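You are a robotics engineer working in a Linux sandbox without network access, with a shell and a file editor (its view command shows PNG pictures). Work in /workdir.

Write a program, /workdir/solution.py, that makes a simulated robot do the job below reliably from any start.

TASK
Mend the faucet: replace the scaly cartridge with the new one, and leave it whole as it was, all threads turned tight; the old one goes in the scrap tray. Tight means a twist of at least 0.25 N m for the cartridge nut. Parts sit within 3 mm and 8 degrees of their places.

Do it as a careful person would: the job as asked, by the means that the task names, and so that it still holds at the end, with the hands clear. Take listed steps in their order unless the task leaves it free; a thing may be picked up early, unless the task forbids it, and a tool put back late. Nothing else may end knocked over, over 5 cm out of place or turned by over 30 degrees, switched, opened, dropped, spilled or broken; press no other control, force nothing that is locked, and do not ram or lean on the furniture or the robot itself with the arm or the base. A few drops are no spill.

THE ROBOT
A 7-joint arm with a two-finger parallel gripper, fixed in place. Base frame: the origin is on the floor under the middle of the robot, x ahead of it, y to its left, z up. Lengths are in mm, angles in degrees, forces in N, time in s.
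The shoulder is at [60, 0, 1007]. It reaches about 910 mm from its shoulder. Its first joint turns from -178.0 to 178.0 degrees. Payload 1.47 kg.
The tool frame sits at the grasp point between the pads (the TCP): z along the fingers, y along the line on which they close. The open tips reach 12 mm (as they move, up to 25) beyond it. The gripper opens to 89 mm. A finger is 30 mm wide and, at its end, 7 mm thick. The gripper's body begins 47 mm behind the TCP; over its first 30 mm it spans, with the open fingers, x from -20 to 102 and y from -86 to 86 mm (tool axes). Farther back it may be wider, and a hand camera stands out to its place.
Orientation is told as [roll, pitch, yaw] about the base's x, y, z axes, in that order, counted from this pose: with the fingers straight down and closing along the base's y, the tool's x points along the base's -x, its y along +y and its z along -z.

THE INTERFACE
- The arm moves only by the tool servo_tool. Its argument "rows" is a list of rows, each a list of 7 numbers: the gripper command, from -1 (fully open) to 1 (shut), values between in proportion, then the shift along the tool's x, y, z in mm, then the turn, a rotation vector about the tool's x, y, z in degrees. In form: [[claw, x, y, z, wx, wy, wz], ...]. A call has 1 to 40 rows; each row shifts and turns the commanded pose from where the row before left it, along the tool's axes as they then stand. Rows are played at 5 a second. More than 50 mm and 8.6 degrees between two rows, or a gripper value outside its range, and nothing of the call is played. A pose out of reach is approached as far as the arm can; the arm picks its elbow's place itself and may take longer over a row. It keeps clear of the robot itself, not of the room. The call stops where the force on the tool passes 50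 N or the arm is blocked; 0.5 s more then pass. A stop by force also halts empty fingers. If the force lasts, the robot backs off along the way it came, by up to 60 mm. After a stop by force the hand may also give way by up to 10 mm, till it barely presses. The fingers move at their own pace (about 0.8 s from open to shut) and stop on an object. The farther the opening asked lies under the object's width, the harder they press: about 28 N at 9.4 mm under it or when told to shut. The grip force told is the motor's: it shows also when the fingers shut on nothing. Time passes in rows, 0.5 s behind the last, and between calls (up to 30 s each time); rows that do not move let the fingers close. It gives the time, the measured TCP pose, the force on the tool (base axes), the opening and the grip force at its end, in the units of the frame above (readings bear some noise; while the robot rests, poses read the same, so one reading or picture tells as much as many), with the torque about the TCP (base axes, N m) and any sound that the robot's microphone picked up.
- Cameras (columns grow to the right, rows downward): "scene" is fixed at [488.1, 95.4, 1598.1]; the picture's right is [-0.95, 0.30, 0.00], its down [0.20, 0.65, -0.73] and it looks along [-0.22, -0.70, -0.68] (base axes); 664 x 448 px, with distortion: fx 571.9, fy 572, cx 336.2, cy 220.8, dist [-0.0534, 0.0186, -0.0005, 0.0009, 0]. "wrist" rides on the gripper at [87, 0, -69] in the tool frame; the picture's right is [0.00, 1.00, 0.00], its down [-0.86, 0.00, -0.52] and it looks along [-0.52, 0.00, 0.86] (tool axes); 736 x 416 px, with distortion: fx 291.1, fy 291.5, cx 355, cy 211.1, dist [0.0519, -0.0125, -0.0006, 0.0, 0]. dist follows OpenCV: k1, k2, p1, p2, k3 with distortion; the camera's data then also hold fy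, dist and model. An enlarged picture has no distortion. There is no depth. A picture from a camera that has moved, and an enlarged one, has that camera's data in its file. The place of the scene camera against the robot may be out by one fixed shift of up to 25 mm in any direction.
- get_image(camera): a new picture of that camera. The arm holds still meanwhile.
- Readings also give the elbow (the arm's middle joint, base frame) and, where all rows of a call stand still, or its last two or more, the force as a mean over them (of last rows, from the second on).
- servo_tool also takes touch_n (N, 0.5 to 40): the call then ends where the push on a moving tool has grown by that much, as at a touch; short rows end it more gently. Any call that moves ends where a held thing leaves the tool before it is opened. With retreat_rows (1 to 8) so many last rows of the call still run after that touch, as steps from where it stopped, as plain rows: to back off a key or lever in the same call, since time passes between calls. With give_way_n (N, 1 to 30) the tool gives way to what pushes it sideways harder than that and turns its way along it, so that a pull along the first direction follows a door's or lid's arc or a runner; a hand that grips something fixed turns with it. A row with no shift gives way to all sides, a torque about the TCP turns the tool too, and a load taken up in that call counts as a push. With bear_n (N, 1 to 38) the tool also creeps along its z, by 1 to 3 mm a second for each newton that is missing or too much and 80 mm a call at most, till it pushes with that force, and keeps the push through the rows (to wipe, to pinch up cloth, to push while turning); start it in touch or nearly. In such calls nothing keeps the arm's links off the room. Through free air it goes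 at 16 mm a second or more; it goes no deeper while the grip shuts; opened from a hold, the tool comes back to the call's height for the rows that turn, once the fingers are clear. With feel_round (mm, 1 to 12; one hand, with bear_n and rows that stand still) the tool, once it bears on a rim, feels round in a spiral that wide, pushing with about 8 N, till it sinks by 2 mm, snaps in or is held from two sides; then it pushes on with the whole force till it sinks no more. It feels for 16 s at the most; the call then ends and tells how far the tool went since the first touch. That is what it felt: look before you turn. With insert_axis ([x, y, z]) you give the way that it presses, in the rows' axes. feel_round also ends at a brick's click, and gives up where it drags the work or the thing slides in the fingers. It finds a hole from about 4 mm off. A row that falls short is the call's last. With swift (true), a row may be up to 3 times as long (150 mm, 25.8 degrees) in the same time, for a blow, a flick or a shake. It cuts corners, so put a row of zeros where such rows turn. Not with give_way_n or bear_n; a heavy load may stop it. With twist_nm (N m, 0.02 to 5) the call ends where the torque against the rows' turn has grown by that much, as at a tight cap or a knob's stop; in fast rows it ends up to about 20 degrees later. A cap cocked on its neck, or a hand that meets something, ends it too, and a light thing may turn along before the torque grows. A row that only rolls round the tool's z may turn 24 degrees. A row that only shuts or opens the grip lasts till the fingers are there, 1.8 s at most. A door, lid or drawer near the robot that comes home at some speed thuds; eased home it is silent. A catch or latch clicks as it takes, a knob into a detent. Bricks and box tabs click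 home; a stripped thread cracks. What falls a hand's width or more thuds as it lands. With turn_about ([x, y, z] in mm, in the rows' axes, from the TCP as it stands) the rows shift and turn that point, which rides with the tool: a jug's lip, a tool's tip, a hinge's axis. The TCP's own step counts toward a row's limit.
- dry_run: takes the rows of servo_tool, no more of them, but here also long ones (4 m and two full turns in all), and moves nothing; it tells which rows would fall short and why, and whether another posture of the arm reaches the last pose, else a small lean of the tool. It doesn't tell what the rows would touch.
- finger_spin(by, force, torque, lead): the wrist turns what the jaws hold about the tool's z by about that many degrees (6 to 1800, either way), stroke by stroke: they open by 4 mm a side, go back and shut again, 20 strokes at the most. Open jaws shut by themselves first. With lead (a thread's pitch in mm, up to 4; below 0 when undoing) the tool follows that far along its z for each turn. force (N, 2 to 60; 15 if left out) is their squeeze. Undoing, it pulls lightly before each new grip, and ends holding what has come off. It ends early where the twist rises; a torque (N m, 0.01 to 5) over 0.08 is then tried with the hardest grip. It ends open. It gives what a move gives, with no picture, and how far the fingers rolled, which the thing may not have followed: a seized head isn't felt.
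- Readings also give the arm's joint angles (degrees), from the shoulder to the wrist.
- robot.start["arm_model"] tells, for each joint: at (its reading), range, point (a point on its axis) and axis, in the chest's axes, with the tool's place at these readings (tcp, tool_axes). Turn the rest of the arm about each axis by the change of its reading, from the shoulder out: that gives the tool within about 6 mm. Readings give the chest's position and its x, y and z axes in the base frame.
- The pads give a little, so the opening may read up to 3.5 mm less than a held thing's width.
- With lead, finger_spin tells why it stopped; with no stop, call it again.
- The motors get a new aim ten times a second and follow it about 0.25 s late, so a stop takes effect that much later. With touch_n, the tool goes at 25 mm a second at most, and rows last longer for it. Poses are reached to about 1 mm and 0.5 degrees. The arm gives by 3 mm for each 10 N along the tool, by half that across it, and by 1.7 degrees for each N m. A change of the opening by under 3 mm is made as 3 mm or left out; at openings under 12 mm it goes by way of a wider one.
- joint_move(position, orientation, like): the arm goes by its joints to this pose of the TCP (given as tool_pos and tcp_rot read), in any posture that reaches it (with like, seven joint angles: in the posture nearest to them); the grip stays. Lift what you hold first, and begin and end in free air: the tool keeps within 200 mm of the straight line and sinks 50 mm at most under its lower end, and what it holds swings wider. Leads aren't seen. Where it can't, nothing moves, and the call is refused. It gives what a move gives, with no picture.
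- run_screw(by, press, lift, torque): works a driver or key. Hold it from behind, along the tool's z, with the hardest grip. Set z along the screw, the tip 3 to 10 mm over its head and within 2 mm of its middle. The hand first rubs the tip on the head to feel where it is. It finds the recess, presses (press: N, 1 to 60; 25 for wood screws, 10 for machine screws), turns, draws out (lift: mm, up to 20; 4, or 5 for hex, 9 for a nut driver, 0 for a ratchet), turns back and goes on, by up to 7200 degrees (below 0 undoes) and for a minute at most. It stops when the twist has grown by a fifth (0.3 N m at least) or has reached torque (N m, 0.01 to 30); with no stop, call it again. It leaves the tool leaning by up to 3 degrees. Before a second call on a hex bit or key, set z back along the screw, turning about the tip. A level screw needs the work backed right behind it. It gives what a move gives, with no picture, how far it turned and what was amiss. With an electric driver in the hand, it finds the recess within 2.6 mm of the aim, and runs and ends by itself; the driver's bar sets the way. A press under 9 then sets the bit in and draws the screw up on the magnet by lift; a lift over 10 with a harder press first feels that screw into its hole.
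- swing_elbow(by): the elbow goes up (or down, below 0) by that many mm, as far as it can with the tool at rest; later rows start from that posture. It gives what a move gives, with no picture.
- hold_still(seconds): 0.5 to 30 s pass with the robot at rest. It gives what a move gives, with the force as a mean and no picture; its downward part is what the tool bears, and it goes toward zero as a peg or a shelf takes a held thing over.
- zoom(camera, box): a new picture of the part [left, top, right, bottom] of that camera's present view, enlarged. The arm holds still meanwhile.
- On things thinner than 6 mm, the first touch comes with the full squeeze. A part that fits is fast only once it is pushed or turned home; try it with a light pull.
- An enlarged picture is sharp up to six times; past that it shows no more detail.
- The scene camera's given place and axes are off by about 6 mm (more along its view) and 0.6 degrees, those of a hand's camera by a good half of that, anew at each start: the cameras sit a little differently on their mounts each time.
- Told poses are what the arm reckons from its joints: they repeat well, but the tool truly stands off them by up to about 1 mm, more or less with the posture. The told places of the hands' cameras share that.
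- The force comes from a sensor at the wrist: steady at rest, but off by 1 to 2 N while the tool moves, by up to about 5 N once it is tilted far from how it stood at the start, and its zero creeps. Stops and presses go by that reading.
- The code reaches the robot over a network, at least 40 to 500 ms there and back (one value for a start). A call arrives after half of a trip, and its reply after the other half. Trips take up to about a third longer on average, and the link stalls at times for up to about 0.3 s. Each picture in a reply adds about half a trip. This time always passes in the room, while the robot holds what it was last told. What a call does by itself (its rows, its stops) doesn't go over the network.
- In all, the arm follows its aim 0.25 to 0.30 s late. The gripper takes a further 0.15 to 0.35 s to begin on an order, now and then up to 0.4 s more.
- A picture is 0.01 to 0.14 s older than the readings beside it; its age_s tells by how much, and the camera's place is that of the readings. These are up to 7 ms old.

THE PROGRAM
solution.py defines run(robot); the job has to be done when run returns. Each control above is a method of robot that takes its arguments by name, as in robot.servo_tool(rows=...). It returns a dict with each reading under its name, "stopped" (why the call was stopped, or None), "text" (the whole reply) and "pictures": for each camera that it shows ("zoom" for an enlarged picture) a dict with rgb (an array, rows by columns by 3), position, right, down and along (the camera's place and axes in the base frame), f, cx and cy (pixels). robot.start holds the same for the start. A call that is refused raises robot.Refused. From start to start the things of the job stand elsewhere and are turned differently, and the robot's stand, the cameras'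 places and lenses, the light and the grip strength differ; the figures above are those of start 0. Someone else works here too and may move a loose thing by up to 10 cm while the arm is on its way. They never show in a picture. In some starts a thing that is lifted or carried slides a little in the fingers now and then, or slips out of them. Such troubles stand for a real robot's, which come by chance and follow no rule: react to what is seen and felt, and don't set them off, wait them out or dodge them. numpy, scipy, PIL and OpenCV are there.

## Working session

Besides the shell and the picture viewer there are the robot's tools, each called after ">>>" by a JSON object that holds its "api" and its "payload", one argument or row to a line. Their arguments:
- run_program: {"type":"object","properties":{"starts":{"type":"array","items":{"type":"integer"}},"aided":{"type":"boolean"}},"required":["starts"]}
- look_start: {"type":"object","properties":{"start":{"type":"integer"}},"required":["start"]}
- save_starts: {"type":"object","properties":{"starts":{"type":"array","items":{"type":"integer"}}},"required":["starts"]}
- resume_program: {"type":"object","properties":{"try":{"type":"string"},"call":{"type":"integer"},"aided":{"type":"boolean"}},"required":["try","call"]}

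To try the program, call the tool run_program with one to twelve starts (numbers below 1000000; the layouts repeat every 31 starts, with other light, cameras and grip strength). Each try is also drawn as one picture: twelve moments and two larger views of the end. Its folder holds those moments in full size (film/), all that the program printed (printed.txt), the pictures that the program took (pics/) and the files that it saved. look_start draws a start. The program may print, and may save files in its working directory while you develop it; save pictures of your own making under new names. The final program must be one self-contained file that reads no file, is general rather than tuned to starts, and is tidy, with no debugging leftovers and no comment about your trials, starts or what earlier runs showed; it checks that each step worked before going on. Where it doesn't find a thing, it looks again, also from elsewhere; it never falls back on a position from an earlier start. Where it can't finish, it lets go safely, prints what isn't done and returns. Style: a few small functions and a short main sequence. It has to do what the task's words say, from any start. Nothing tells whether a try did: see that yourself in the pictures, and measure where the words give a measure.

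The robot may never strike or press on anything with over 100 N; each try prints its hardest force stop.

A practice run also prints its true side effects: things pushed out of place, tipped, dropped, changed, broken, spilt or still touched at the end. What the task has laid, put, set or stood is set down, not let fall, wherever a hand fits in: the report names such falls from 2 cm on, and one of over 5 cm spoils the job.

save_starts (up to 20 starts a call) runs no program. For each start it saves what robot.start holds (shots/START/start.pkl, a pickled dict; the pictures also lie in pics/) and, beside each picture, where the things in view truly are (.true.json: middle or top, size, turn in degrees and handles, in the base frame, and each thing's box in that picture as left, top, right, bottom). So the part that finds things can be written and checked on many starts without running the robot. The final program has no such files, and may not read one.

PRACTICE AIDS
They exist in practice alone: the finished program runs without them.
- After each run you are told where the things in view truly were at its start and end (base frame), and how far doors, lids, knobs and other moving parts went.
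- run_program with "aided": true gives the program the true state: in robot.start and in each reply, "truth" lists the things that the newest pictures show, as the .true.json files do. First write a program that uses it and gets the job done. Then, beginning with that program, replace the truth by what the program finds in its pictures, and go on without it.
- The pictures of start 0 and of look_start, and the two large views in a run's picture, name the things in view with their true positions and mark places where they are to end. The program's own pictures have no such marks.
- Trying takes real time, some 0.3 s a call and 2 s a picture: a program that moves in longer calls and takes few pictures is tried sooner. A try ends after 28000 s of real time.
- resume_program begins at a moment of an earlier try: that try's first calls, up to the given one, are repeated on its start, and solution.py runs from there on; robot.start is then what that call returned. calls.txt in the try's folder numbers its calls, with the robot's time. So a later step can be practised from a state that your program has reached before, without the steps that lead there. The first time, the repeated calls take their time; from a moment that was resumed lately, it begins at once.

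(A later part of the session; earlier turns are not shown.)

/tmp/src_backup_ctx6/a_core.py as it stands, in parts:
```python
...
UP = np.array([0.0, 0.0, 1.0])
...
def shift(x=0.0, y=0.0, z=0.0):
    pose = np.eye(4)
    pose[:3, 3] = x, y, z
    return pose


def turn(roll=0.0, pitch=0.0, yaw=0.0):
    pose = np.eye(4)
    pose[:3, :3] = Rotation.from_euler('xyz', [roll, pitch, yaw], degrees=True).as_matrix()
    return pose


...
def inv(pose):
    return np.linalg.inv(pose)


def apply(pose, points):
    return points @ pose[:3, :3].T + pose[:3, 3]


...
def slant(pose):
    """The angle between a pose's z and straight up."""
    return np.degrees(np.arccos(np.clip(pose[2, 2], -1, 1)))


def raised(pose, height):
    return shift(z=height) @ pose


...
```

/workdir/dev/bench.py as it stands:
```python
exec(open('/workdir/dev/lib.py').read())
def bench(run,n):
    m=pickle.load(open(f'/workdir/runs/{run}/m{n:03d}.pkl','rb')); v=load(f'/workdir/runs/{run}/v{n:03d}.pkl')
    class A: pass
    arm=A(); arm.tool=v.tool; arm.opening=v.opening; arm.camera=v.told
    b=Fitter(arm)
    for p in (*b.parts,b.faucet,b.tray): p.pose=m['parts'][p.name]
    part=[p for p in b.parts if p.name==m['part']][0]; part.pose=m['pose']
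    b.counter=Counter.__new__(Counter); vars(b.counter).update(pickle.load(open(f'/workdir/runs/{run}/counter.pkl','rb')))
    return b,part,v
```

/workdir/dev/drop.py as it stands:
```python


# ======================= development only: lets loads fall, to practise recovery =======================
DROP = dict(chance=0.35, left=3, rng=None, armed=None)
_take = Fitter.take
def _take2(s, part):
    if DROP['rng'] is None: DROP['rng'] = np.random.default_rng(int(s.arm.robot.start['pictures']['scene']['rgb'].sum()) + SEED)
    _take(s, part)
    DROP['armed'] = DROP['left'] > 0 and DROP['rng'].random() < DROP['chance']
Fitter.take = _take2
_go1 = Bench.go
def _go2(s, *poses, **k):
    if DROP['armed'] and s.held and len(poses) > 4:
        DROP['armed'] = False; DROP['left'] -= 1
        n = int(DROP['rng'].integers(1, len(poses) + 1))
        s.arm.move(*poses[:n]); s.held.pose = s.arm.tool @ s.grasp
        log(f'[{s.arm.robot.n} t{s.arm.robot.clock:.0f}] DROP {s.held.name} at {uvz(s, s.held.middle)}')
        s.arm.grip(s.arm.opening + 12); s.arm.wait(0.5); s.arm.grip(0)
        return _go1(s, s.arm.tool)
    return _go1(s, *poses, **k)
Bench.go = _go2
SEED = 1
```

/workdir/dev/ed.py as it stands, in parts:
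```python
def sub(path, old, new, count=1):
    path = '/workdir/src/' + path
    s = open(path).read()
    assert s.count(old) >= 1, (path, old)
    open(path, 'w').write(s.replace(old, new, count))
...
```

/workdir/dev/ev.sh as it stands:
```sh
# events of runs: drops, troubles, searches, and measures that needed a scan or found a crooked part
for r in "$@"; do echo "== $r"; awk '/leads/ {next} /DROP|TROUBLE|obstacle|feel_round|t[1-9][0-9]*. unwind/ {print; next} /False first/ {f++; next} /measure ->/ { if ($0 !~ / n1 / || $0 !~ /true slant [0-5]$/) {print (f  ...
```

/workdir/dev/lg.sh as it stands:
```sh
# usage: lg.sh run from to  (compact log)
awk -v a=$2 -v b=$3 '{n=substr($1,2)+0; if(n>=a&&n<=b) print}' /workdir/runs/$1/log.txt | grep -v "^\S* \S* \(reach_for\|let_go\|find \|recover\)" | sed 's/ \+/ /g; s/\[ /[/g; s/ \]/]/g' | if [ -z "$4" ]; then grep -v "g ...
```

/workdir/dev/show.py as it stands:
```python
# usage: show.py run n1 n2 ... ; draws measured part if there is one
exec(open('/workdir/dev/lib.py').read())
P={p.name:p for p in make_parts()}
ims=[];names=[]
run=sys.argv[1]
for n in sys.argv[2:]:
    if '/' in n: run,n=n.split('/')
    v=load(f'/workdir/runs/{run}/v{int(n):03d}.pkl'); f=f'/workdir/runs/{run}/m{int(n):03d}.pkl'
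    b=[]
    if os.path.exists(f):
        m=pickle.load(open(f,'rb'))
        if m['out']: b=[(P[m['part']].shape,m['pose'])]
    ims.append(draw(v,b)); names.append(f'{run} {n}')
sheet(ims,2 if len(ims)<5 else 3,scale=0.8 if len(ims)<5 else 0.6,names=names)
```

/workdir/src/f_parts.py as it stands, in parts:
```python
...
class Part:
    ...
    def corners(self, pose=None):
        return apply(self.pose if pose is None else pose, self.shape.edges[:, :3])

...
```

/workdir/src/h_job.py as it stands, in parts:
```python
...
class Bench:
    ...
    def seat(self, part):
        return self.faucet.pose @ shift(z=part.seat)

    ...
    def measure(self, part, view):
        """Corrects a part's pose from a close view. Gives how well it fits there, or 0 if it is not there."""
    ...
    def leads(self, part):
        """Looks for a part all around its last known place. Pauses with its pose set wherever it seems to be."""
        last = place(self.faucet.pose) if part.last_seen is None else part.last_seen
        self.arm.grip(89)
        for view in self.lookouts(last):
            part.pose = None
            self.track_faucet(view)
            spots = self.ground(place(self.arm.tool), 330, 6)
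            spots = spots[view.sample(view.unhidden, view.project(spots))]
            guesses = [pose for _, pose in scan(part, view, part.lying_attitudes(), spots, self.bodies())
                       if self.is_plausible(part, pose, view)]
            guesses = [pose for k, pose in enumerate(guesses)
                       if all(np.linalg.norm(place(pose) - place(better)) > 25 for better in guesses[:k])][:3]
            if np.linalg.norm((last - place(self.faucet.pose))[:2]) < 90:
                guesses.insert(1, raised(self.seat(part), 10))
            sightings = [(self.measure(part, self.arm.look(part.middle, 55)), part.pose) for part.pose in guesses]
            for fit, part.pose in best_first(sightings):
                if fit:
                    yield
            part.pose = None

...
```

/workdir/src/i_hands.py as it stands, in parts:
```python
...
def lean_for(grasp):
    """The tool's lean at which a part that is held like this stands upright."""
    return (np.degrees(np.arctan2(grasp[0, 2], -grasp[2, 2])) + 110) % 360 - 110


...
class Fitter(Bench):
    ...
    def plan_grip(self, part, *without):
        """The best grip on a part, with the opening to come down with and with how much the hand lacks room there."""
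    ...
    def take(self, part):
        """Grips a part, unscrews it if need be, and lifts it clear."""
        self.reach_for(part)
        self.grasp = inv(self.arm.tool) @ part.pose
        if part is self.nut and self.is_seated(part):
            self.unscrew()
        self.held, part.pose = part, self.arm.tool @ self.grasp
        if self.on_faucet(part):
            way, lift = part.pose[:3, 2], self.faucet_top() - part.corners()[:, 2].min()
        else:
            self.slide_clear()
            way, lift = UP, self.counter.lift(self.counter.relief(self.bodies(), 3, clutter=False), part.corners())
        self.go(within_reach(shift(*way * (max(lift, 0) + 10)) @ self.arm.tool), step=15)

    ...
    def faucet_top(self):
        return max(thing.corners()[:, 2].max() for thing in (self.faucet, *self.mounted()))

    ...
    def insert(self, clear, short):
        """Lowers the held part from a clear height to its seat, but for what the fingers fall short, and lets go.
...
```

>>> {"api": "run_program", "payload": {
  "starts": [79,80,83,72,85,86,87,88],
  "aided": true
}}

```text
start 79: the program ran to its end; ended at 851 s after 333 calls; force stops 0; side effects: none; picture: runs/034_start79/film.png
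truly, at the start (base frame, mm): new cartridge middle [364.0, -413.0, 860.0], turned 146.0 degrees; faucet handle middle [493.0, -334.0, 983.0], turned -135.0 degrees; cover ring middle [470.0, -357.0, 960.0], turned -135.0 degrees; mixer scrap top [319.0, -524.0, 824.0], turned -127.0 degrees; spare faucet body middle [491.0, -337.0, 886.0], turned -135.0 degrees
truly, at the end (base frame, mm): faucet handle middle [493.0, -334.0, 983.0], turned -135.0 degrees; cover ring middle [470.0, -357.0, 960.0], turned -133.0 degrees; scaly cartridge middle [320.0, -525.0, 864.0], turned -85.0 degrees; mixer scrap top [319.0, -524.0, 824.0], turned -127.0 degrees; scrap tray middle [319.0, -524.0, 831.0], turned -127.0 degrees; towel tongs middle [507.0, -514.0, 828.0], turned -135.0 degrees; sprung arm of the tongs middle [516.0, -543.0, 828.0], turned to 12.0 degrees (shut 0.0, open 12.0); spare faucet body middle [491.0, -337.0, 886.0], turned -135.0 degrees; hair dryer middle [585.0, -685.0, 853.0], turned -135.0 degrees; hair dryer switch middle [553.0, -726.0, 872.0], slid to 0.0 (shut 0.0, open 18.0); lipstick cap middle [651.0, -396.0, 871.0], turned -135.0 degrees; lipstick middle [651.0, -396.0, 853.0], turned -135.0 degrees; right bench drawer middle [504.0, -430.0, 669.0], slid to 0.0 (shut 0.0, open 400.0); straightener arm middle [724.0, -575.0, 872.0], turned to -9.0 degrees (shut -9.0, open 0.0)
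truly, parts that move: sprung arm of the tongs turns from 0 (shut) to 12 (open) degrees: 12 at the start, 12 to 12 on the way, 12 at the end; straightener arm turns from -9 (shut) to 0 (open) degrees: -9 at the start, -9 to -9 on the way, -9 at the end; right bench drawer slides from 0 (shut) to 400 (open) mm: 0 at the start, 0 to 0 on the way, 0 at the end; hair dryer switch slides from 0 (shut) to 18 (open) mm: 0 at the start, 0 to 0 on the way, 0 at the end
The faucet is mended and the old cartridge is in the scrap tray.
3 troubles

start 80: the program ran to its end; ended at 638 s after 260 calls; force stops 0; side effects: none; picture: runs/034_start80/film.png
truly, at the start (base frame, mm): new cartridge middle [309.0, -477.0, 860.0], turned 35.0 degrees; faucet handle middle [458.0, -511.0, 983.0], turned -135.0 degrees; cover ring middle [435.0, -534.0, 960.0], turned -135.0 degrees; mixer scrap top [314.0, -636.0, 824.0], turned 66.0 degrees; spare faucet body middle [455.0, -513.0, 886.0], turned -135.0 degrees; scrap tray middle [314.0, -636.0, 831.0], turned 66.0 degrees
truly, at the end (base frame, mm): faucet handle middle [457.0, -511.0, 984.0], turned -134.0 degrees; cover ring middle [435.0, -534.0, 960.0], turned -110.0 degrees; scaly cartridge middle [312.0, -633.0, 864.0], turned -138.0 degrees; mixer scrap top [314.0, -636.0, 824.0], turned 66.0 degrees; scrap tray middle [314.0, -636.0, 831.0], turned 66.0 degrees; spare faucet body middle [455.0, -513.0, 886.0], turned -135.0 degrees; towel tongs middle [472.0, -691.0, 828.0], turned -135.0 degrees; sprung arm of the tongs middle [480.0, -720.0, 828.0], turned to 12.0 degrees (shut 0.0, open 12.0); hair dryer middle [550.0, -862.0, 853.0], turned -135.0 degrees
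truly, parts that move: sprung arm of the tongs turns from 0 (shut) to 12 (open) degrees: 12 at the start, 12 to 12 on the way, 12 at the end; straightener arm turns from -9 (shut) to 0 (open) degrees: -9 at the start, -9 to -9 on the way, -9 at the end; makeup mirror head turns from 0 (shut) to 35 (open) degrees: -0 at the start, -0 to -0 on the way, -0 at the end; hair dryer switch slides from 0 (shut) to 18 (open) mm: 0 at the start, 0 to 0 on the way, 0 at the end; wax warmer dial turns from 0 (shut) to 180 (open) degrees: 0 at the start, 0 to 0 on the way, 0 at the end
The faucet is mended and the old cartridge is in the scrap tray.
3 troubles

start 83: the program ran to its end; ended at 640 s after 267 calls; force stops 0; side effects: none; picture: runs/034_start83/film.png
truly, at the start (base frame, mm): new cartridge middle [267.0, -380.0, 860.0], turned -111.0 degrees; faucet handle middle [423.0, -405.0, 983.0], turned -135.0 degrees; cover ring middle [400.0, -428.0, 960.0], turned -135.0 degrees; mixer scrap top [257.0, -543.0, 824.0], turned -140.0 degrees
truly, at the end (base frame, mm): faucet handle middle [421.0, -404.0, 984.0], turned -133.0 degrees; cover ring middle [399.0, -428.0, 960.0], turned 36.0 degrees; scaly cartridge middle [258.0, -542.0, 864.0], turned -160.0 degrees; mixer scrap top [257.0, -543.0, 824.0], turned -140.0 degrees; scrap tray middle [257.0, -543.0, 831.0], turned -140.0 degrees; towel tongs middle [437.0, -585.0, 828.0], turned -136.0 degrees; spare faucet body middle [420.0, -407.0, 886.0], turned -135.0 degrees; sprung arm of the tongs middle [445.0, -615.0, 828.0], turned to 12.0 degrees (shut 0.0, open 12.0); hair dryer middle [515.0, -756.0, 853.0], turned -135.0 degrees
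truly, parts that move: sprung arm of the tongs turns from 0 (shut) to 12 (open) degrees: 12 at the start, 12 to 12 on the way, 12 at the end; straightener arm turns from -9 (shut) to 0 (open) degrees: -9 at the start, -9 to -9 on the way, -9 at the end; makeup mirror head turns from 0 (shut) to 35 (open) degrees: -0 at the start, -0 to -0 on the way, -0 at the end; hair dryer switch slides from 0 (shut) to 18 (open) mm: 0 at the start, 0 to 0 on the way, 0 at the end
The faucet is mended and the old cartridge is in the scrap tray.
3 troubles

start 72: the program ran to its end; ended at 1073 s after 442 calls; force stops 0; side effects: none; picture: runs/034_start72/film.png
truly, at the start (base frame, mm): new cartridge middle [528.0, -299.0, 860.0], turned 138.0 degrees; faucet handle middle [599.0, -369.0, 983.0], turned -135.0 degrees; cover ring middle [576.0, -392.0, 960.0], turned -135.0 degrees; mixer scrap top [442.0, -493.0, 824.0], turned -173.0 degrees
truly, at the end (base frame, mm): new cartridge middle [576.0, -392.0, 950.0], turned 140.0 degrees; faucet handle middle [602.0, -374.0, 960.0], turned -134.0 degrees; cover ring middle [576.0, -392.0, 960.0], turned 156.0 degrees; scaly cartridge middle [442.0, -492.0, 864.0], turned -158.0 degrees; mixer scrap top [442.0, -493.0, 824.0], turned -173.0 degrees; scrap tray middle [442.0, -493.0, 831.0], turned -173.0 degrees
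truly, parts that move: sprung arm of the tongs turns from 0 (shut) to 12 (open) degrees: 12 at the start, 12 to 12 on the way, 12 at the end; straightener arm turns from -9 (shut) to 0 (open) degrees: -9 at the start, -9 to -9 on the way, -9 at the end; makeup mirror head turns from 0 (shut) to 35 (open) degrees: -0 at the start, -0 to -0 on the way, -0 at the end; right bench drawer slides from 0 (shut) to 400 (open) mm: 0 at the start, 0 to 0 on the way, 0 at the end; hair dryer switch slides from 0 (shut) to 18 (open) mm: 0 at the start, 0 to 0 on the way, 0 at the end; wax warmer dial turns from 0 (shut) to 180 (open) degrees: 0 at the start, 0 to 0 on the way, 0 at the end
Stopped: the handle was not found. Not done: put the handle on; see that the old cartridge is still in the tray
4 troubles

start 85: the program ran to its end; ended at 680 s after 291 calls; force stops 0; side effects: none; picture: runs/034_start85/film.png
truly, at the start (base frame, mm): new cartridge middle [456.0, -490.0, 860.0], turned 3.0 degrees; faucet handle middle [564.0, -405.0, 983.0], turned -135.0 degrees; cover ring middle [541.0, -428.0, 960.0], turned -135.0 degrees; mixer scrap top [337.0, -555.0, 824.0], turned 9.0 degrees
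truly, at the end (base frame, mm): faucet handle middle [565.0, -406.0, 984.0], turned -136.0 degrees; cover ring middle [541.0, -428.0, 960.0], turned -162.0 degrees; scaly cartridge middle [341.0, -553.0, 864.0], turned -113.0 degrees; mixer scrap top [337.0, -555.0, 824.0], turned 9.0 degrees; scrap tray middle [337.0, -555.0, 831.0], turned 9.0 degrees; towel tongs middle [578.0, -585.0, 828.0], turned -135.0 degrees; spare faucet body middle [561.0, -407.0, 886.0], turned -135.0 degrees; sprung arm of the tongs middle [586.0, -614.0, 828.0], turned to 12.0 degrees (shut 0.0, open 12.0); hair dryer middle [656.0, -756.0, 853.0], turned -135.0 degrees; hair dryer switch middle [624.0, -797.0, 872.0], slid to 0.0 (shut 0.0, open 18.0); lipstick cap middle [721.0, -467.0, 871.0], turned -135.0 degrees; right bench drawer middle [575.0, -500.0, 669.0], slid to 0.0 (shut 0.0, open 400.0); lipstick middle [721.0, -467.0, 853.0], turned -135.0 degrees
truly, parts that move: sprung arm of the tongs turns from 0 (shut) to 12 (open) degrees: 12 at the start, 12 to 12 on the way, 12 at the end; straightener arm turns from -9 (shut) to 0 (open) degrees: -9 at the start, -9 to -9 on the way, -9 at the end; right bench drawer slides from 0 (shut) to 400 (open) mm: 0 at the start, 0 to 0 on the way, 0 at the end; hair dryer switch slides from 0 (shut) to 18 (open) mm: 0 at the start, 0 to 0 on the way, 0 at the end; mirror light key slides from 0 (shut) to 3 (open) mm: -0 at the start, -0 to -0 on the way, -0 at the end
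The faucet is mended and the old cartridge is in the scrap tray.
3 troubles

start 86: the program ran to its end; ended at 579 s after 227 calls; force stops 0; side effects: none; picture: runs/034_start86/film.png
truly, at the start (base frame, mm): new cartridge middle [340.0, -317.0, 860.0], turned -80.0 degrees; faucet handle middle [458.0, -369.0, 983.0], turned -135.0 degrees; cover ring middle [435.0, -392.0, 960.0], turned -135.0 degrees; mixer scrap top [298.0, -448.0, 824.0], turned 27.0 degrees
truly, at the end (base frame, mm): faucet handle middle [458.0, -370.0, 983.0], turned -135.0 degrees; cover ring middle [435.0, -392.0, 960.0], turned -129.0 degrees; scaly cartridge middle [298.0, -449.0, 864.0], turned -160.0 degrees; mixer scrap top [298.0, -448.0, 824.0], turned 27.0 degrees; scrap tray middle [298.0, -448.0, 831.0], turned 27.0 degrees; spare faucet body middle [455.0, -372.0, 886.0], turned -135.0 degrees
truly, parts that move: sprung arm of the tongs turns from 0 (shut) to 12 (open) degrees: 12 at the start, 12 to 12 on the way, 12 at the end; straightener arm turns from -9 (shut) to 0 (open) degrees: -9 at the start, -9 to -9 on the way, -9 at the end; makeup mirror head turns from 0 (shut) to 35 (open) degrees: -0 at the start, -0 to -0 on the way, -0 at the end; hair dryer switch slides from 0 (shut) to 18 (open) mm: 0 at the start, 0 to 0 on the way, 0 at the end
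The faucet is mended and the old cartridge is in the scrap tray.
1 troubles

start 87: the program ran to its end; ended at 702 s after 312 calls; force stops 0; side effects: none; picture: runs/034_start87/film.png
truly, at the start (base frame, mm): new cartridge middle [311.0, -531.0, 860.0], turned 117.0 degrees; faucet handle middle [458.0, -440.0, 983.0], turned -135.0 degrees; cover ring middle [435.0, -463.0, 960.0], turned -135.0 degrees; mixer scrap top [264.0, -637.0, 824.0], turned -142.0 degrees; spare faucet body middle [455.0, -443.0, 886.0], turned -135.0 degrees
truly, at the end (base frame, mm): faucet handle middle [457.0, -439.0, 983.0], turned -134.0 degrees; cover ring middle [435.0, -463.0, 960.0], turned 163.0 degrees; scaly cartridge middle [265.0, -637.0, 864.0], turned -161.0 degrees; mixer scrap top [264.0, -637.0, 824.0], turned -142.0 degrees; scrap tray middle [264.0, -637.0, 831.0], turned -142.0 degrees; towel tongs middle [472.0, -620.0, 828.0], turned -135.0 degrees; sprung arm of the tongs middle [480.0, -649.0, 828.0], turned to 12.0 degrees (shut 0.0, open 12.0); spare faucet body middle [455.0, -443.0, 886.0], turned -135.0 degrees; hair dryer middle [550.0, -791.0, 853.0], turned -135.0 degrees; hair dryer switch middle [518.0, -832.0, 872.0], slid to 0.0 (shut 0.0, open 18.0); lipstick cap middle [615.0, -502.0, 871.0], turned -135.0 degrees; lipstick middle [615.0, -502.0, 853.0], turned -135.0 degrees; right bench drawer middle [469.0, -536.0, 669.0], slid to 0.0 (shut 0.0, open 400.0); straightener arm middle [688.0, -681.0, 872.0], turned to -9.0 degrees (shut -9.0, open 0.0)
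truly, parts that move: sprung arm of the tongs turns from 0 (shut) to 12 (open) degrees: 12 at the start, 12 to 12 on the way, 12 at the end; straightener arm turns from -9 (shut) to 0 (open) degrees: -9 at the start, -9 to -9 on the way, -9 at the end; makeup mirror head turns from 0 (shut) to 35 (open) degrees: -0 at the start, -0 to -0 on the way, -0 at the end; right bench drawer slides from 0 (shut) to 400 (open) mm: 0 at the start, 0 to 0 on the way, 0 at the end; hair dryer switch slides from 0 (shut) to 18 (open) mm: 0 at the start, 0 to 0 on the way, 0 at the end; mirror light key slides from 0 (shut) to 3 (open) mm: -0 at the start, -0 to -0 on the way, -0 at the end
The faucet is mended and the old cartridge is in the scrap tray.
3 troubles

start 88: the program ran to its end; ended at 727 s after 309 calls; force stops 0; side effects: none; picture: runs/034_start88/film.png
truly, at the start (base frame, mm): new cartridge middle [344.0, -320.0, 860.0], turned 141.0 degrees; faucet handle middle [458.0, -369.0, 983.0], turned -135.0 degrees; cover ring middle [435.0, -392.0, 960.0], turned -135.0 degrees; mixer scrap top [336.0, -534.0, 824.0], turned -60.0 degrees
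truly, at the end (base frame, mm): faucet handle middle [458.0, -370.0, 983.0], turned -135.0 degrees; cover ring middle [435.0, -392.0, 960.0], turned -117.0 degrees; scaly cartridge middle [336.0, -534.0, 864.0], turned -90.0 degrees; mixer scrap top [336.0, -534.0, 824.0], turned -60.0 degrees; scrap tray middle [336.0, -534.0, 831.0], turned -60.0 degrees; towel tongs middle [472.0, -549.0, 828.0], turned -135.0 degrees; sprung arm of the tongs middle [480.0, -578.0, 828.0], turned to 12.0 degrees (shut 0.0, open 12.0); spare faucet body middle [455.0, -372.0, 886.0], turned -135.0 degrees; hair dryer middle [550.0, -721.0, 853.0], turned -135.0 degrees
truly, parts that move: sprung arm of the tongs turns from 0 (shut) to 12 (open) degrees: 12 at the start, 12 to 12 on the way, 12 at the end; straightener arm turns from -9 (shut) to 0 (open) degrees: -9 at the start, -9 to -9 on the way, -9 at the end; makeup mirror head turns from 0 (shut) to 35 (open) degrees: -0 at the start, -0 to -0 on the way, -0 at the end; hair dryer switch slides from 0 (shut) to 18 (open) mm: 0 at the start, 0 to 0 on the way, 0 at the end
The faucet is mended and the old cartridge is in the scrap tray.
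3 troubles
```

```bash
cd /workdir; sh dev/ev.sh 034_start72 | grep -v "true slant [0-9]$" | tail -8; n=$(grep "DROP the handle" runs/034_start72/log.txt | tail -1 | sed 's/^\[\([0-9]*\).*/\1/'); sh dev/lg.sh 034_start72 $n $((n+32)) | grep measure
```

```text
[229] cover ring v229 True first 0.85 best 0.85 n1 HELD lean 99.6 [-98.3 94.1 42.4] slant 34.7 yaw 88 | err [-0.6 -0.8 -0.2] true slant 35
[234] unwind UNWIND [-151.9, 33.1, 136.9, 130.0, 90.2, -40.6, -98.4]
[246] DROP the cover ring at [-111.3 33.8 104.9]
[250] !! go: the cover ring slipped out of the fingers
[275] unwind UNWIND [-56.3, -15.0, 10.0, 116.9, 5.1, 42.7, -3.9]
[311] DROP the handle at [0.1 -1.2 194.6]
[315] !! go: the handle slipped out of the fingers
[441] !! find: the handle was not found
[321 t746] measure -> the handle v321 False first 0.20 best 0.41 n29 [-83.2 -135.9 20.4] slant 95.7 yaw -135 | err [-12.3 -197.8 -121.6] true slant 78
[322 t746] measure -> the handle v322 False first 0.21 best 0.36 n29 [0. -0. 174.1] slant 0.0 yaw 45 | err [-2.7 3.4 33.4] true slant 78
[323 t746] measure -> the handle v323 False first 0.24 best 0.28 n29 [-108.9 -135.3 22.1] slant 95.4 yaw 43 | err [15.4 -170.2 -121.6] true slant 78
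[324 t746] measure -> the handle v324 False first 0.16 best 0.36 n29 [-358.4 -62.2 19.7] slant 96.0 yaw 47 | err [-214.8 -292.1 -118.7] true slant 78
[327 t763] measure -> the handle v327 False first 0.17 best 0.25 n29 [10.4 -133.6 14.8] slant 18.3 yaw -142 | err [48.8 -126.9 -123.] true slant 78
[328 t763] measure -> the handle v328 False first 0.09 best 0.28 n29 [0. -0. 174.1] slant 0.0 yaw 44 | err [-3.3 4. 33.4] true slant 78
[329 t763] measure -> the handle v329 False first 0.30 best 0.30 n29 [46.9 -28.2 42.2] slant 174.3 yaw 41 | err [51. 15.2 -100.9] true slant 78
[330 t763] measure -> the handle v330 False first 0.17 best 0.32 n29 [99.3 -158.6 20.9] slant 91.8 yaw -31 | err [183.2 -79.4 -119.4] true slant 78
[333 t781] measure -> the handle v333 False first 0.26 best 0.45 n29 [-160.2 61. 28.1] slant 94.5 yaw 2 | err [-150.6 -86.7 -114.5] true slant 78
[334 t781] measure -> the handle v334 False first 0.22 best 0.29 n29 [0. -0. 174.1] slant 0.0 yaw 44 | err [-2.6 3.3 33.4] true slant 78
[335 t781] measure -> the handle v335 False first 0.23 best 0.44 n29 [-151. 73.3 20.] slant 88.9 yaw 2 | err [-152.6 -71.6 -122.4] true slant 78
[336 t781] measure -> the handle v336 False first 0.17 best 0.30 n29 [-91.4 25.7 15.8] slant 175.2 yaw -177 | err [-141.5 -66.7 -122.2] true slant 78
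[339 t797] measure -> the handle v339 False first 0.38 best 0.52 n29 [43.2 -4.8 111.3] slant 91.3 yaw -129 | err [-13.4 -18. -29.4] true slant 78
[340 t797] measure -> the handle v340 False first 0.12 best 0.40 n29 [0. -0. 174.1] slant 0.0 yaw 44 | err [-3.9 3.2 33.4] true slant 78
[341 t797] measure -> the handle v341 False first 0.29 best 0.29 n29 [-83.6 17.5 21.6] slant 95.5 yaw -141 | err [-124.5 -85.7 -120.1] true slant 78
[342 t797] measure -> the handle v342 False first 0.38 best 0.45 n29 [106. -6.1 120.7] slant 90.4 yaw -135 | err [30.2 27.3 -24.2] true slant 78
```

```bash
cd /workdir; python dev/show.py 034_start72 322 328 334 339
```

```text
(no output)
```

View /tmp/m1.png

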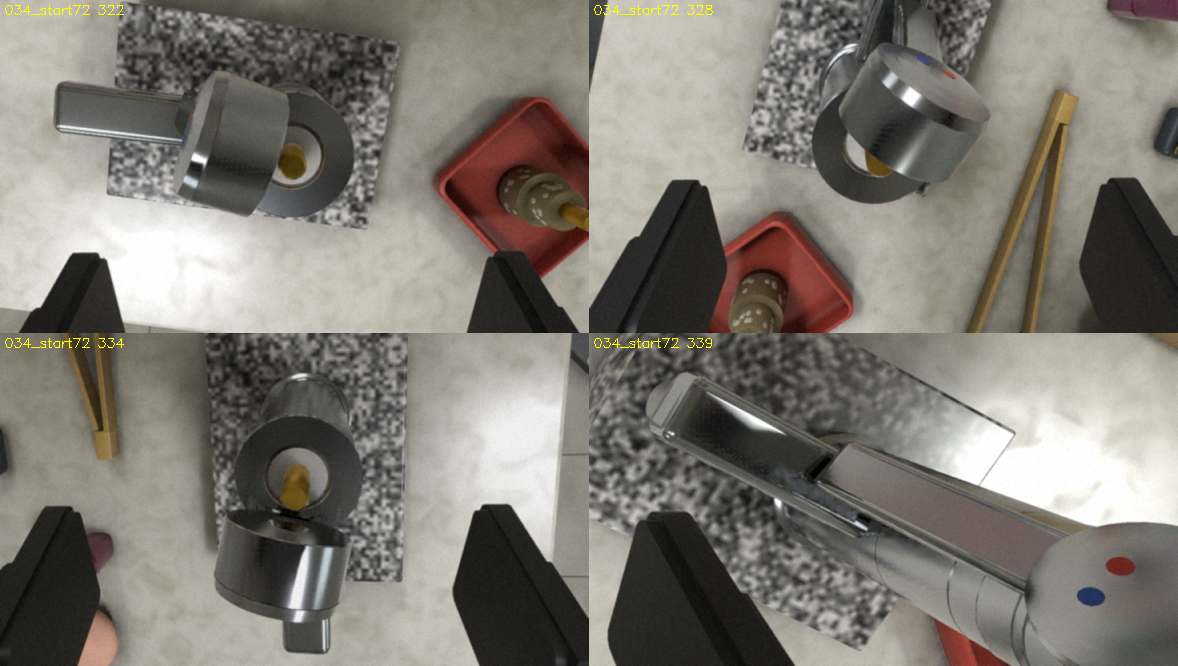

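```bash
cd /workdir; python - <<'E'
exec(open('dev/ed.py').read())
sub('h_job.py', '''                guesses.insert(1, raised(self.seat(part), 10))
''', '''                tipped_onto_spout = self.seat(part) @ shift(10, 0, 19) @ turn(0, 70)
                guesses[1:1] = [raised(self.seat(part), 10)] + [tipped_onto_spout] * (part is self.handle)
''')
sub('i_hands.py', '''            way, lift = part.pose[:3, 2], self.faucet_top() - part.corners()[:, 2].min()
''', '''            way = part.pose[:3, 2] if slant(part.pose) < 40 else UP
            lift = self.faucet_top() - part.corners()[:, 2].min()
''')
E
sh dev/mk.sh dev/drop.py; python - <<'E'
exec(open('/workdir/dev/bench.py').read())
for n in (322,328,334,340):
    b,part,v=bench('034_start72',n)
    part.pose=b.seat(part) @ shift(10, 0, 19) @ turn(0, 70)
    f=b.measure(part,v); print(n,f,slant(part.pose),apply(part.pose,np.array([32.5,0,14.5])).round(0))
    if f:
        g=b.plan_grip(part); print(g.span,g.opening,g.fault,lean_for(inv(g.tool)@part.pose))
E
```

```text
322 0.5892234234314342 76.49695979747207 [ 601. -374.  960.]
43.6 60 0 42.721833502696654
328 0.5329953898090897 76.07762587302615 [ 590. -359.  968.]
43.6 60 0 76.07762587302614
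334 0.5603741986472568 77.86559008653987 [ 601. -374.  959.]
43.6 60 0 43.97324602215676
340 0.6029567274742244 76.38632291543723 [ 603. -373.  961.]
43.6 60 0 55.620568390178676
```

>>> {"api": "run_program", "payload": {
  "starts": [72,89,90,91,92,93,94,95,96,97],
  "aided": true
}}

```text
start 72: the program ran to its end; ended at 674 s after 292 calls; force stops 0; side effects: none; picture: runs/035_start72/film.png
truly, at the start (base frame, mm): new cartridge middle [528.0, -299.0, 860.0], turned 138.0 degrees; faucet handle middle [599.0, -369.0, 983.0], turned -135.0 degrees; cover ring middle [576.0, -392.0, 960.0], turned -135.0 degrees; mixer scrap top [442.0, -493.0, 824.0], turned -173.0 degrees
truly, at the end (base frame, mm): faucet handle middle [599.0, -369.0, 983.0], turned -134.0 degrees; cover ring middle [576.0, -392.0, 960.0], turned -106.0 degrees; scaly cartridge middle [443.0, -490.0, 864.0], turned -157.0 degrees; mixer scrap top [442.0, -493.0, 824.0], turned -173.0 degrees; scrap tray middle [442.0, -493.0, 831.0], turned -173.0 degrees; spare faucet body middle [596.0, -372.0, 886.0], turned -135.0 degrees; towel tongs middle [613.0, -549.0, 828.0], turned -135.0 degrees; sprung arm of the tongs middle [622.0, -578.0, 828.0], turned to 12.0 degrees (shut 0.0, open 12.0); hair dryer middle [691.0, -721.0, 853.0], turned -135.0 degrees; lipstick cap middle [757.0, -431.0, 871.0], turned -135.0 degrees; lipstick middle [757.0, -431.0, 853.0], turned -135.0 degrees; hair dryer switch middle [659.0, -761.0, 872.0], slid to 0.0 (shut 0.0, open 18.0); right bench drawer middle [610.0, -465.0, 669.0], slid to 0.0 (shut 0.0, open 400.0); makeup sponge middle [817.0, -392.0, 834.0]; straightener arm middle [830.0, -610.0, 872.0],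 turned to -9.0 degrees (shut -9.0, open 0.0)
truly, parts that move: sprung arm of the tongs turns from 0 (shut) to 12 (open) degrees: 12 at the start, 12 to 12 on the way, 12 at the end; straightener arm turns from -9 (shut) to 0 (open) degrees: -9 at the start, -9 to -9 on the way, -9 at the end; makeup mirror head turns from 0 (shut) to 35 (open) degrees: -0 at the start, -0 to -0 on the way, -0 at the end; right bench drawer slides from 0 (shut) to 400 (open) mm: 0 at the start, 0 to 0 on the way, 0 at the end; hair dryer switch slides from 0 (shut) to 18 (open) mm: 0 at the start, 0 to 0 on the way, 0 at the end
The faucet is mended and the old cartridge is in the scrap tray.
2 troubles

start 89: the program ran to its end; ended at 519 s after 243 calls; force stops 0; side effects: none; picture: runs/035_start89/film.png
truly, at the start (base frame, mm): new cartridge middle [395.0, -283.0, 860.0], turned -54.0 degrees; faucet handle middle [458.0, -369.0, 983.0], turned -135.0 degrees; cover ring middle [435.0, -392.0, 960.0], turned -135.0 degrees; mixer scrap top [307.0, -493.0, 824.0], turned -106.0 degrees
truly, at the end (base frame, mm): new cartridge middle [435.0, -393.0, 950.0], turned -54.0 degrees; faucet handle middle [629.0, -243.0, 834.0], turned -117.0 degrees; cartridge nut middle [498.0, -449.0, 830.0], turned 31.0 degrees; cover ring middle [539.0, -228.0, 828.0], turned -116.0 degrees; scaly cartridge middle [305.0, -491.0, 864.0], turned -153.0 degrees; mixer scrap top [307.0, -493.0, 824.0], turned -106.0 degrees; lipstick cap middle [615.0, -431.0, 871.0], turned -135.0 degrees; spare faucet body middle [455.0, -372.0, 886.0], turned -135.0 degrees; towel tongs middle [475.0, -552.0, 828.0], turned -137.0 degrees; lipstick middle [615.0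, -431.0, 853.0], turned -135.0 degrees; sprung arm of the tongs middle [482.0, -581.0, 828.0], turned to 12.0 degrees (shut 0.0, open 12.0); makeup sponge middle [675.0, -392.0, 834.0]; scrap tray middle [307.0, -493.0, 831.0], turned -106.0 degrees; straightener arm middle [688.0, -610.0, 872.0], turned to -9.0 degrees (shut -9.0, open 0.0); face cream lid middle [750.0, -495.0, 866.0], turned -135.0 degrees; hair dryer middle [550.0, -721.0, 853.0], turned -135.0 degrees
truly, parts that move: sprung arm of the tongs turns from 0 (shut) to 12 (open) degrees: 12 at the start, 12 to 12 on the way, 12 at the end; straightener arm turns from -9 (shut) to 0 (open) degrees: -9 at the start, -9 to -9 on the way, -9 at the end; makeup mirror head turns from 0 (shut) to 35 (open) degrees: -0 at the start, -0 to -0 on the way, -0 at the end; right bench drawer slides from 0 (shut) to 400 (open) mm: 0 at the start, 0 to 0 on the way, 0 at the end; mirror light key slides from 0 (shut) to 3 (open) mm: -0 at the start, -0 to -0 on the way, -0 at the end; hair dryer switch slides from 0 (shut) to 18 (open) mm: 0 at the start, 0 to 0 on the way, 0 at the end
Stopped: there is no room to grip the cartridge nut. Not done: screw the nut tight; snap the cover ring on; put the handle on; see that the old cartridge is still in the tray
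14 troubles

start 90: the program ran to its end; ended at 929 s after 405 calls; force stops 0; side effects: none; picture: runs/035_start90/film.png
truly, at the start (base frame, mm): new cartridge middle [351.0, -497.0, 860.0], turned 3.0 degrees; faucet handle middle [529.0, -440.0, 983.0], turned -135.0 degrees; cover ring middle [506.0, -463.0, 960.0], turned -135.0 degrees; mixer scrap top [412.0, -597.0, 824.0], turned -105.0 degrees
truly, at the end (base frame, mm): faucet handle middle [529.0, -440.0, 984.0], turned -135.0 degrees; cover ring middle [506.0, -463.0, 960.0], turned -104.0 degrees; scaly cartridge middle [410.0, -596.0, 864.0], turned 37.0 degrees; mixer scrap top [412.0, -598.0, 824.0], turned -105.0 degrees; scrap tray middle [412.0, -598.0, 831.0], turned -105.0 degrees; towel tongs middle [542.0, -620.0, 828.0], turned -135.0 degrees; sprung arm of the tongs middle [551.0, -649.0, 828.0], turned to 12.0 degrees (shut 0.0, open 12.0); spare faucet body middle [526.0, -443.0, 886.0], turned -135.0 degrees; hair dryer middle [621.0, -791.0, 853.0], turned -135.0 degrees; lipstick cap middle [686.0, -502.0, 871.0], turned -135.0 degrees; hair dryer switch middle [588.0, -832.0, 872.0], slid to 0.0 (shut 0.0, open 18.0); lipstick middle [686.0, -502.0, 853.0], turned -135.0 degrees; right bench drawer middle [539.0, -536.0, 669.0], slid to 0.0 (shut 0.0, open 400.0); straightener arm middle [759.0, -681.0, 872.0], turned to -9.0 degrees (shut -9.0, open 0.0); hair straightener middle [773.0, -695.0, 837.0], turned -135.0 degrees; face cream jar middle [820.0, -566.0, 844.0], turned -135.0 degrees
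truly, parts that move: sprung arm of the tongs turns from 0 (shut) to 12 (open) degrees: 12 at the start, 12 to 12 on the way, 12 at the end; straightener arm turns from -9 (shut) to 0 (open) degrees: -9 at the start, -9 to -9 on the way, -9 at the end; right bench drawer slides from 0 (shut) to 400 (open) mm: 0 at the start, 0 to 0 on the way, 0 at the end; hair dryer switch slides from 0 (shut) to 18 (open) mm: 0 at the start, 0 to 0 on the way, 0 at the end; wax warmer dial turns from 0 (shut) to 180 (open) degrees: 0 at the start, 0 to 0 on the way, 0 at the end
The faucet is mended and the old cartridge is in the scrap tray.
5 troubles

start 91: the program ran to its end; ended at 670 s after 285 calls; force stops 0; side effects: none; picture: runs/035_start91/film.png
truly, at the start (base frame, mm): new cartridge middle [380.0, -302.0, 860.0], turned 139.0 degrees; faucet handle middle [493.0, -334.0, 983.0], turned -135.0 degrees; cover ring middle [470.0, -357.0, 960.0], turned -135.0 degrees; mixer scrap top [341.0, -534.0, 824.0], turned -103.0 degrees; spare faucet body middle [491.0, -337.0, 886.0], turned -135.0 degrees; lipstick cap middle [651.0, -396.0, 871.0], turned -135.0 degrees
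truly, at the end (base frame, mm): faucet handle middle [493.0, -333.0, 984.0], turned -135.0 degrees; cover ring middle [470.0, -357.0, 960.0], turned -91.0 degrees; scaly cartridge middle [341.0, -533.0, 864.0], turned -42.0 degrees; mixer scrap top [341.0, -535.0, 824.0], turned -103.0 degrees; scrap tray middle [341.0, -535.0, 831.0], turned -103.0 degrees; towel tongs middle [507.0, -514.0, 828.0], turned -135.0 degrees; sprung arm of the tongs middle [516.0, -543.0, 828.0], turned to 12.0 degrees (shut 0.0, open 12.0); hair dryer middle [585.0, -685.0, 853.0], turned -135.0 degrees; spare faucet body middle [490.0, -336.0, 886.0], turned -135.0 degrees; hair dryer switch middle [553.0, -726.0, 872.0], slid to 0.0 (shut 0.0, open 18.0); lipstick cap middle [651.0, -396.0, 871.0], turned -135.0 degrees; lipstick middle [651.0, -396.0, 853.0], turned -135.0 degrees; right bench drawer middle [504.0, -430.0, 669.0], slid to 0.0 (shut 0.0, open 400.0); straightener arm middle [724.0, -575.0, 872.0], turned to -9.0 degrees (shut -9.0, open 0.0); makeup sponge middle [711.0, -357.0, 834.0]; hair straightener middle [737.0, -589.0, 837.0], turned -135.0 degrees
truly, parts that move: sprung arm of the tongs turns from 0 (shut) to 12 (open) degrees: 12 at the start, 12 to 12 on the way, 12 at the end; straightener arm turns from -9 (shut) to 0 (open) degrees: -9 at the start, -9 to -9 on the way, -9 at the end; right bench drawer slides from 0 (shut) to 400 (open) mm: 0 at the start, 0 to 0 on the way, 0 at the end; hair dryer switch slides from 0 (shut) to 18 (open) mm: 0 at the start, 0 to 0 on the way, 0 at the end
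The faucet is mended and the old cartridge is in the scrap tray.
2 troubles

start 92: the program ran to its end; ended at 737 s after 288 calls; force stops 0; side effects: none; picture: runs/035_start92/film.png
truly, at the start (base frame, mm): new cartridge middle [350.0, -524.0, 860.0], turned 172.0 degrees; faucet handle middle [493.0, -476.0, 983.0], turned -135.0 degrees; cover ring middle [470.0, -499.0, 960.0], turned -135.0 degrees; mixer scrap top [287.0, -619.0, 824.0], turned -161.0 degrees
truly, at the end (base frame, mm): faucet handle middle [493.0, -475.0, 983.0], turned -134.0 degrees; cover ring middle [470.0, -499.0, 960.0], turned -151.0 degrees; scaly cartridge middle [287.0, -618.0, 864.0], turned 150.0 degrees; mixer scrap top [287.0, -619.0, 824.0], turned -161.0 degrees; scrap tray middle [287.0, -619.0, 831.0], turned -161.0 degrees; towel tongs middle [507.0, -655.0, 828.0], turned -135.0 degrees; spare faucet body middle [490.0, -478.0, 886.0], turned -135.0 degrees; sprung arm of the tongs middle [516.0, -685.0, 828.0], turned to 12.0 degrees (shut 0.0, open 12.0); hair dryer middle [585.0, -827.0, 853.0], turned -135.0 degrees; hair dryer switch middle [553.0, -867.0, 872.0], slid to 0.0 (shut 0.0, open 18.0); lipstick cap middle [651.0, -537.0, 871.0], turned -135.0 degrees; lipstick middle [651.0, -537.0, 853.0], turned -135.0 degrees; right bench drawer middle [504.0, -571.0, 669.0], slid to 0.0 (shut 0.0, open 400.0)
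truly, parts that move: sprung arm of the tongs turns from 0 (shut) to 12 (open) degrees: 12 at the start, 12 to 12 on the way, 12 at the end; straightener arm turns from -9 (shut) to 0 (open) degrees: -9 at the start, -9 to -9 on the way, -9 at the end; right bench drawer slides from 0 (shut) to 400 (open) mm: 0 at the start, 0 to 0 on the way, 0 at the end; hair dryer switch slides from 0 (shut) to 18 (open) mm: 0 at the start, 0 to 0 on the way, 0 at the end
The faucet is mended and the old cartridge is in the scrap tray.
3 troubles

start 93: the program ran to its end; ended at 734 s after 280 calls; force stops 0; side effects: none; picture: runs/035_start93/film.png
truly, at the start (base frame, mm): new cartridge middle [335.0, -475.0, 860.0], turned -81.0 degrees; faucet handle middle [529.0, -440.0, 983.0], turned -135.0 degrees; cover ring middle [506.0, -463.0, 960.0], turned -135.0 degrees; mixer scrap top [344.0, -638.0, 824.0], turned -106.0 degrees
truly, at the end (base frame, mm): new cartridge middle [506.0, -463.0, 950.0], turned -67.0 degrees; faucet handle middle [668.0, -304.0, 834.0], turned -120.0 degrees; cartridge nut middle [506.0, -463.0, 953.0], turned 157.0 degrees; cover ring middle [474.0, -697.0, 836.0], turned -159.0 degrees; scaly cartridge middle [385.0, -611.0, 851.0], turned 123.0 degrees; mixer scrap top [346.0, -637.0, 824.0], turned -106.0 degrees; sprung arm of the tongs middle [551.0, -649.0, 828.0], turned to 12.0 degrees (shut 0.0, open 12.0); hair dryer middle [621.0, -791.0, 853.0], turned -135.0 degrees; towel tongs middle [542.0, -620.0, 828.0], turned -135.0 degrees; scrap tray middle [346.0, -637.0, 831.0], turned -106.0 degrees; hair dryer switch middle [588.0, -832.0, 872.0], slid to 0.0 (shut 0.0, open 18.0); spare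 faucet body middle [526.0, -443.0, 886.0], turned -135.0 degrees; lipstick cap middle [686.0, -502.0, 871.0], turned -135.0 degrees; straightener arm middle [759.0, -681.0, 872.0], turned to -9.0 degrees (shut -9.0, open 0.0); lipstick middle [686.0, -502.0, 853.0], turned -135.0 degrees; hair straightener middle [773.0, -695.0, 837.0], turned -135.0 degrees
truly, parts that move: sprung arm of the tongs turns from 0 (shut) to 12 (open) degrees: 12 at the start, 12 to 12 on the way, 12 at the end; straightener arm turns from -9 (shut) to 0 (open) degrees: -9 at the start, -9 to -9 on the way, -9 at the end; makeup mirror head turns from 0 (shut) to 35 (open) degrees: -0 at the start, -0 to -0 on the way, -0 at the end; hair dryer switch slides from 0 (shut) to 18 (open) mm: 0 at the start, 0 to 0 on the way, 0 at the end
Stopped: there is no room to grip the cover ring. Not done: snap the cover ring on; put the handle on; see that the old cartridge is still in the tray
16 troubles

start 94: the program ran to its end; ended at 745 s after 295 calls; force stops 0; side effects: none; picture: runs/035_start94/film.png
truly, at the start (base frame, mm): new cartridge middle [481.0, -329.0, 860.0], turned -175.0 degrees; faucet handle middle [599.0, -369.0, 983.0], turned -135.0 degrees; cover ring middle [576.0, -392.0, 960.0], turned -135.0 degrees; mixer scrap top [410.0, -525.0, 824.0], turned -78.0 degrees; spare faucet body middle [597.0, -372.0, 886.0], turned -135.0 degrees
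truly, at the end (base frame, mm): faucet handle middle [599.0, -369.0, 983.0], turned -135.0 degrees; cover ring middle [576.0, -392.0, 960.0], turned -176.0 degrees; scaly cartridge middle [425.0, -515.0, 864.0], turned -158.0 degrees; mixer scrap top [410.0, -525.0, 824.0], turned -78.0 degrees; scrap tray middle [410.0, -525.0, 831.0], turned -78.0 degrees; towel tongs middle [613.0, -549.0, 828.0], turned -135.0 degrees; spare faucet body middle [596.0, -372.0, 886.0], turned -134.0 degrees; sprung arm of the tongs middle [622.0, -578.0, 828.0], turned to 12.0 degrees (shut 0.0, open 12.0); hair dryer middle [691.0, -721.0, 853.0], turned -135.0 degrees; hair dryer switch middle [659.0, -761.0, 872.0], slid to 0.0 (shut 0.0, open 18.0); lipstick cap middle [757.0, -431.0, 871.0], turned -135.0 degrees; lipstick middle [757.0, -431.0, 853.0], turned -135.0 degrees; right bench drawer middle [610.0, -465.0, 669.0], slid to 0.0 (shut 0.0, open 400.0); straightener arm middle [830.0, -610.0, 872.0], turned to -9.0 degrees (shut -9.0, open 0.0); makeup sponge middle [817.0, -392.0, 834.0]
truly, parts that move: sprung arm of the tongs turns from 0 (shut) to 12 (open) degrees: 12 at the start, 12 to 12 on the way, 12 at the end; straightener arm turns from -9 (shut) to 0 (open) degrees: -9 at the start, -9 to -9 on the way, -9 at the end; makeup mirror head turns from 0 (shut) to 35 (open) degrees: -0 at the start, -0 to -0 on the way, -0 at the end; right bench drawer slides from 0 (shut) to 400 (open) mm: 0 at the start, 0 to 0 on the way, 0 at the end; hair dryer switch slides from 0 (shut) to 18 (open) mm: 0 at the start, 0 to 0 on the way, 0 at the end
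The faucet is mended and the old cartridge is in the scrap tray.
4 troubles

start 95: the program ran to its end; ended at 745 s after 306 calls; force stops 0; side effects: mixer nut on the floor; picture: runs/035_start95/film.png
truly, at the start (base frame, mm): new cartridge middle [354.0, -535.0, 860.0], turned 24.0 degrees; faucet handle middle [493.0, -476.0, 983.0], turned -135.0 degrees; cover ring middle [470.0, -499.0, 960.0], turned -135.0 degrees; mixer scrap top [265.0, -652.0, 824.0], turned -62.0 degrees
truly, at the end (base frame, mm): new cartridge middle [470.0, -499.0, 950.0], turned 134.0 degrees; faucet handle middle [624.0, -399.0, 834.0], turned -133.0 degrees; cartridge nut middle [398.0, 182.0, 10.0], turned -86.0 degrees; cover ring middle [547.0, -319.0, 828.0], turned 179.0 degrees; scaly cartridge middle [269.0, -648.0, 864.0], turned -156.0 degrees; mixer scrap top [265.0, -652.0, 824.0], turned -62.0 degrees; scrap tray middle [265.0, -652.0, 831.0], turned -62.0 degrees; sprung arm of the tongs middle [516.0, -685.0, 828.0], turned to 12.0 degrees (shut 0.0, open 12.0); towel tongs middle [507.0, -655.0, 828.0], turned -135.0 degrees; hair dryer middle [585.0, -827.0, 853.0], turned -135.0 degrees; spare faucet body middle [491.0, -478.0, 886.0], turned -135.0 degrees; hair dryer switch middle [553.0, -867.0, 872.0], slid to 0.0 (shut 0.0, open 18.0)
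truly, parts that move: sprung arm of the tongs turns from 0 (shut) to 12 (open) degrees: 12 at the start, 12 to 12 on the way, 12 at the end; straightener arm turns from -9 (shut) to 0 (open) degrees: -9 at the start, -9 to -9 on the way, -9 at the end; makeup mirror head turns from 0 (shut) to 35 (open) degrees: -0 at the start, -0 to -0 on the way, -0 at the end; right bench drawer slides from 0 (shut) to 400 (open) mm: 0 at the start, 0 to 0 on the way, 0 at the end; hair dryer switch slides from 0 (shut) to 18 (open) mm: 0 at the start, 0 to 0 on the way, 0 at the end; mirror light key slides from 0 (shut) to 3 (open) mm: -0 at the start, -0 to -0 on the way, -0 at the end; wax warmer dial turns from 0 (shut) to 180 (open) degrees: 0 at the start, 0 to 0 on the way, 0 at the end
Stopped: the cartridge nut was not found. Not done: screw the nut tight; snap the cover ring on; put the handle on; see that the old cartridge is still in the tray
4 troubles

start 96: the program ran to its end; ended at 1668 s after 586 calls; force stops 0; side effects: none; picture: runs/035_start96/film.png
truly, at the start (base frame, mm): new cartridge middle [453.0, -269.0, 860.0], turned 37.0 degrees; faucet handle middle [564.0, -334.0, 983.0], turned -135.0 degrees; cover ring middle [541.0, -357.0, 960.0], turned -135.0 degrees; mixer scrap top [392.0, -474.0, 824.0], turned 123.0 degrees
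truly, at the end (base frame, mm): new cartridge middle [541.0, -357.0, 950.0], turned 40.0 degrees; faucet handle middle [578.0, -348.0, 900.0], turned -51.0 degrees; cover ring middle [541.0, -357.0, 960.0], turned 175.0 degrees; scaly cartridge middle [394.0, -474.0, 864.0], turned -146.0 degrees; mixer scrap top [392.0, -474.0, 824.0], turned 123.0 degrees
truly, parts that move: sprung arm of the tongs turns from 0 (shut) to 12 (open) degrees: 12 at the start, 12 to 12 on the way, 12 at the end; straightener arm turns from -9 (shut) to 0 (open) degrees: -9 at the start, -9 to -9 on the way, -9 at the end; makeup mirror head turns from 0 (shut) to 35 (open) degrees: -0 at the start, -0 to -0 on the way, -0 at the end; right bench drawer slides from 0 (shut) to 400 (open) mm: 0 at the start, 0 to 0 on the way, 0 at the end; hair dryer switch slides from 0 (shut) to 18 (open) mm: 0 at the start, 0 to 0 on the way, 0 at the end; wax warmer dial turns from 0 (shut) to 180 (open) degrees: 0 at the start, 0 to 0 on the way, 0 at the end; mirror light key slides from 0 (shut) to 3 (open) mm: -0 at the start, -0 to -0 on the way, -0 at the end; straightener switch turns from -9 (shut) to 9 (open) degrees: -9 at the start, -9 to -9 on the way, -9 at the end
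Stopped: the handle was not found. Not done: put the handle on; see that the old cartridge is still in the tray
6 troubles

start 97: the program ran to its end; ended at 693 s after 312 calls; force stops 0; side effects: none; picture: runs/035_start97/film.png
truly, at the start (base frame, mm): new cartridge middle [402.0, -354.0, 860.0], turned -88.0 degrees; faucet handle middle [493.0, -405.0, 983.0], turned -135.0 degrees; cover ring middle [470.0, -428.0, 960.0], turned -135.0 degrees; mixer scrap top [301.0, -584.0, 824.0], turned 159.0 degrees; spare faucet body middle [491.0, -407.0, 886.0], turned -135.0 degrees
truly, at the end (base frame, mm): new cartridge middle [470.0, -428.0, 950.0], turned -85.0 degrees; faucet handle middle [650.0, -281.0, 834.0], turned -117.0 degrees; cartridge nut middle [470.0, -428.0, 953.0], turned 177.0 degrees; cover ring middle [470.0, -427.0, 961.0], turned -119.0 degrees; scaly cartridge middle [299.0, -582.0, 864.0], turned -159.0 degrees; mixer scrap top [301.0, -584.0, 824.0], turned 159.0 degrees; spare faucet body middle [491.0, -407.0, 886.0], turned -135.0 degrees; lipstick cap middle [651.0, -467.0, 871.0], turned -135.0 degrees; towel tongs middle [507.0, -585.0, 828.0], turned -135.0 degrees; lipstick middle [651.0, -467.0, 853.0], turned -135.0 degrees; sprung arm of the tongs middle [516.0, -614.0, 828.0], turned to 12.0 degrees (shut 0.0, open 12.0); scrap tray middle [301.0, -584.0, 831.0], turned 159.0 degrees; makeup sponge middle [711.0, -428.0, 834.0]; hair dryer middle [585.0, -756.0, 853.0], turned -135.0 degrees; face cream lid middle [785.0, -530.0, 866.0], turned -135.0 degrees; straightener arm middle [724.0, -646.0, 872.0], turned to -9.0 degrees (shut -9.0, open 0.0)
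truly, parts that move: sprung arm of the tongs turns from 0 (shut) to 12 (open) degrees: 12 at the start, 12 to 12 on the way, 12 at the end; straightener arm turns from -9 (shut) to 0 (open) degrees: -9 at the start, -9 to -9 on the way, -9 at the end; right bench drawer slides from 0 (shut) to 400 (open) mm: 0 at the start, 0 to 0 on the way, 0 at the end; hair dryer switch slides from 0 (shut) to 18 (open) mm: 0 at the start, 0 to 0 on the way, 0 at the end
Stopped: row 25 steps farther than a row can; nothing moved. Not done: snap the cover ring on; put the handle on; see that the old cartridge is still in the tray
2 troubles
```

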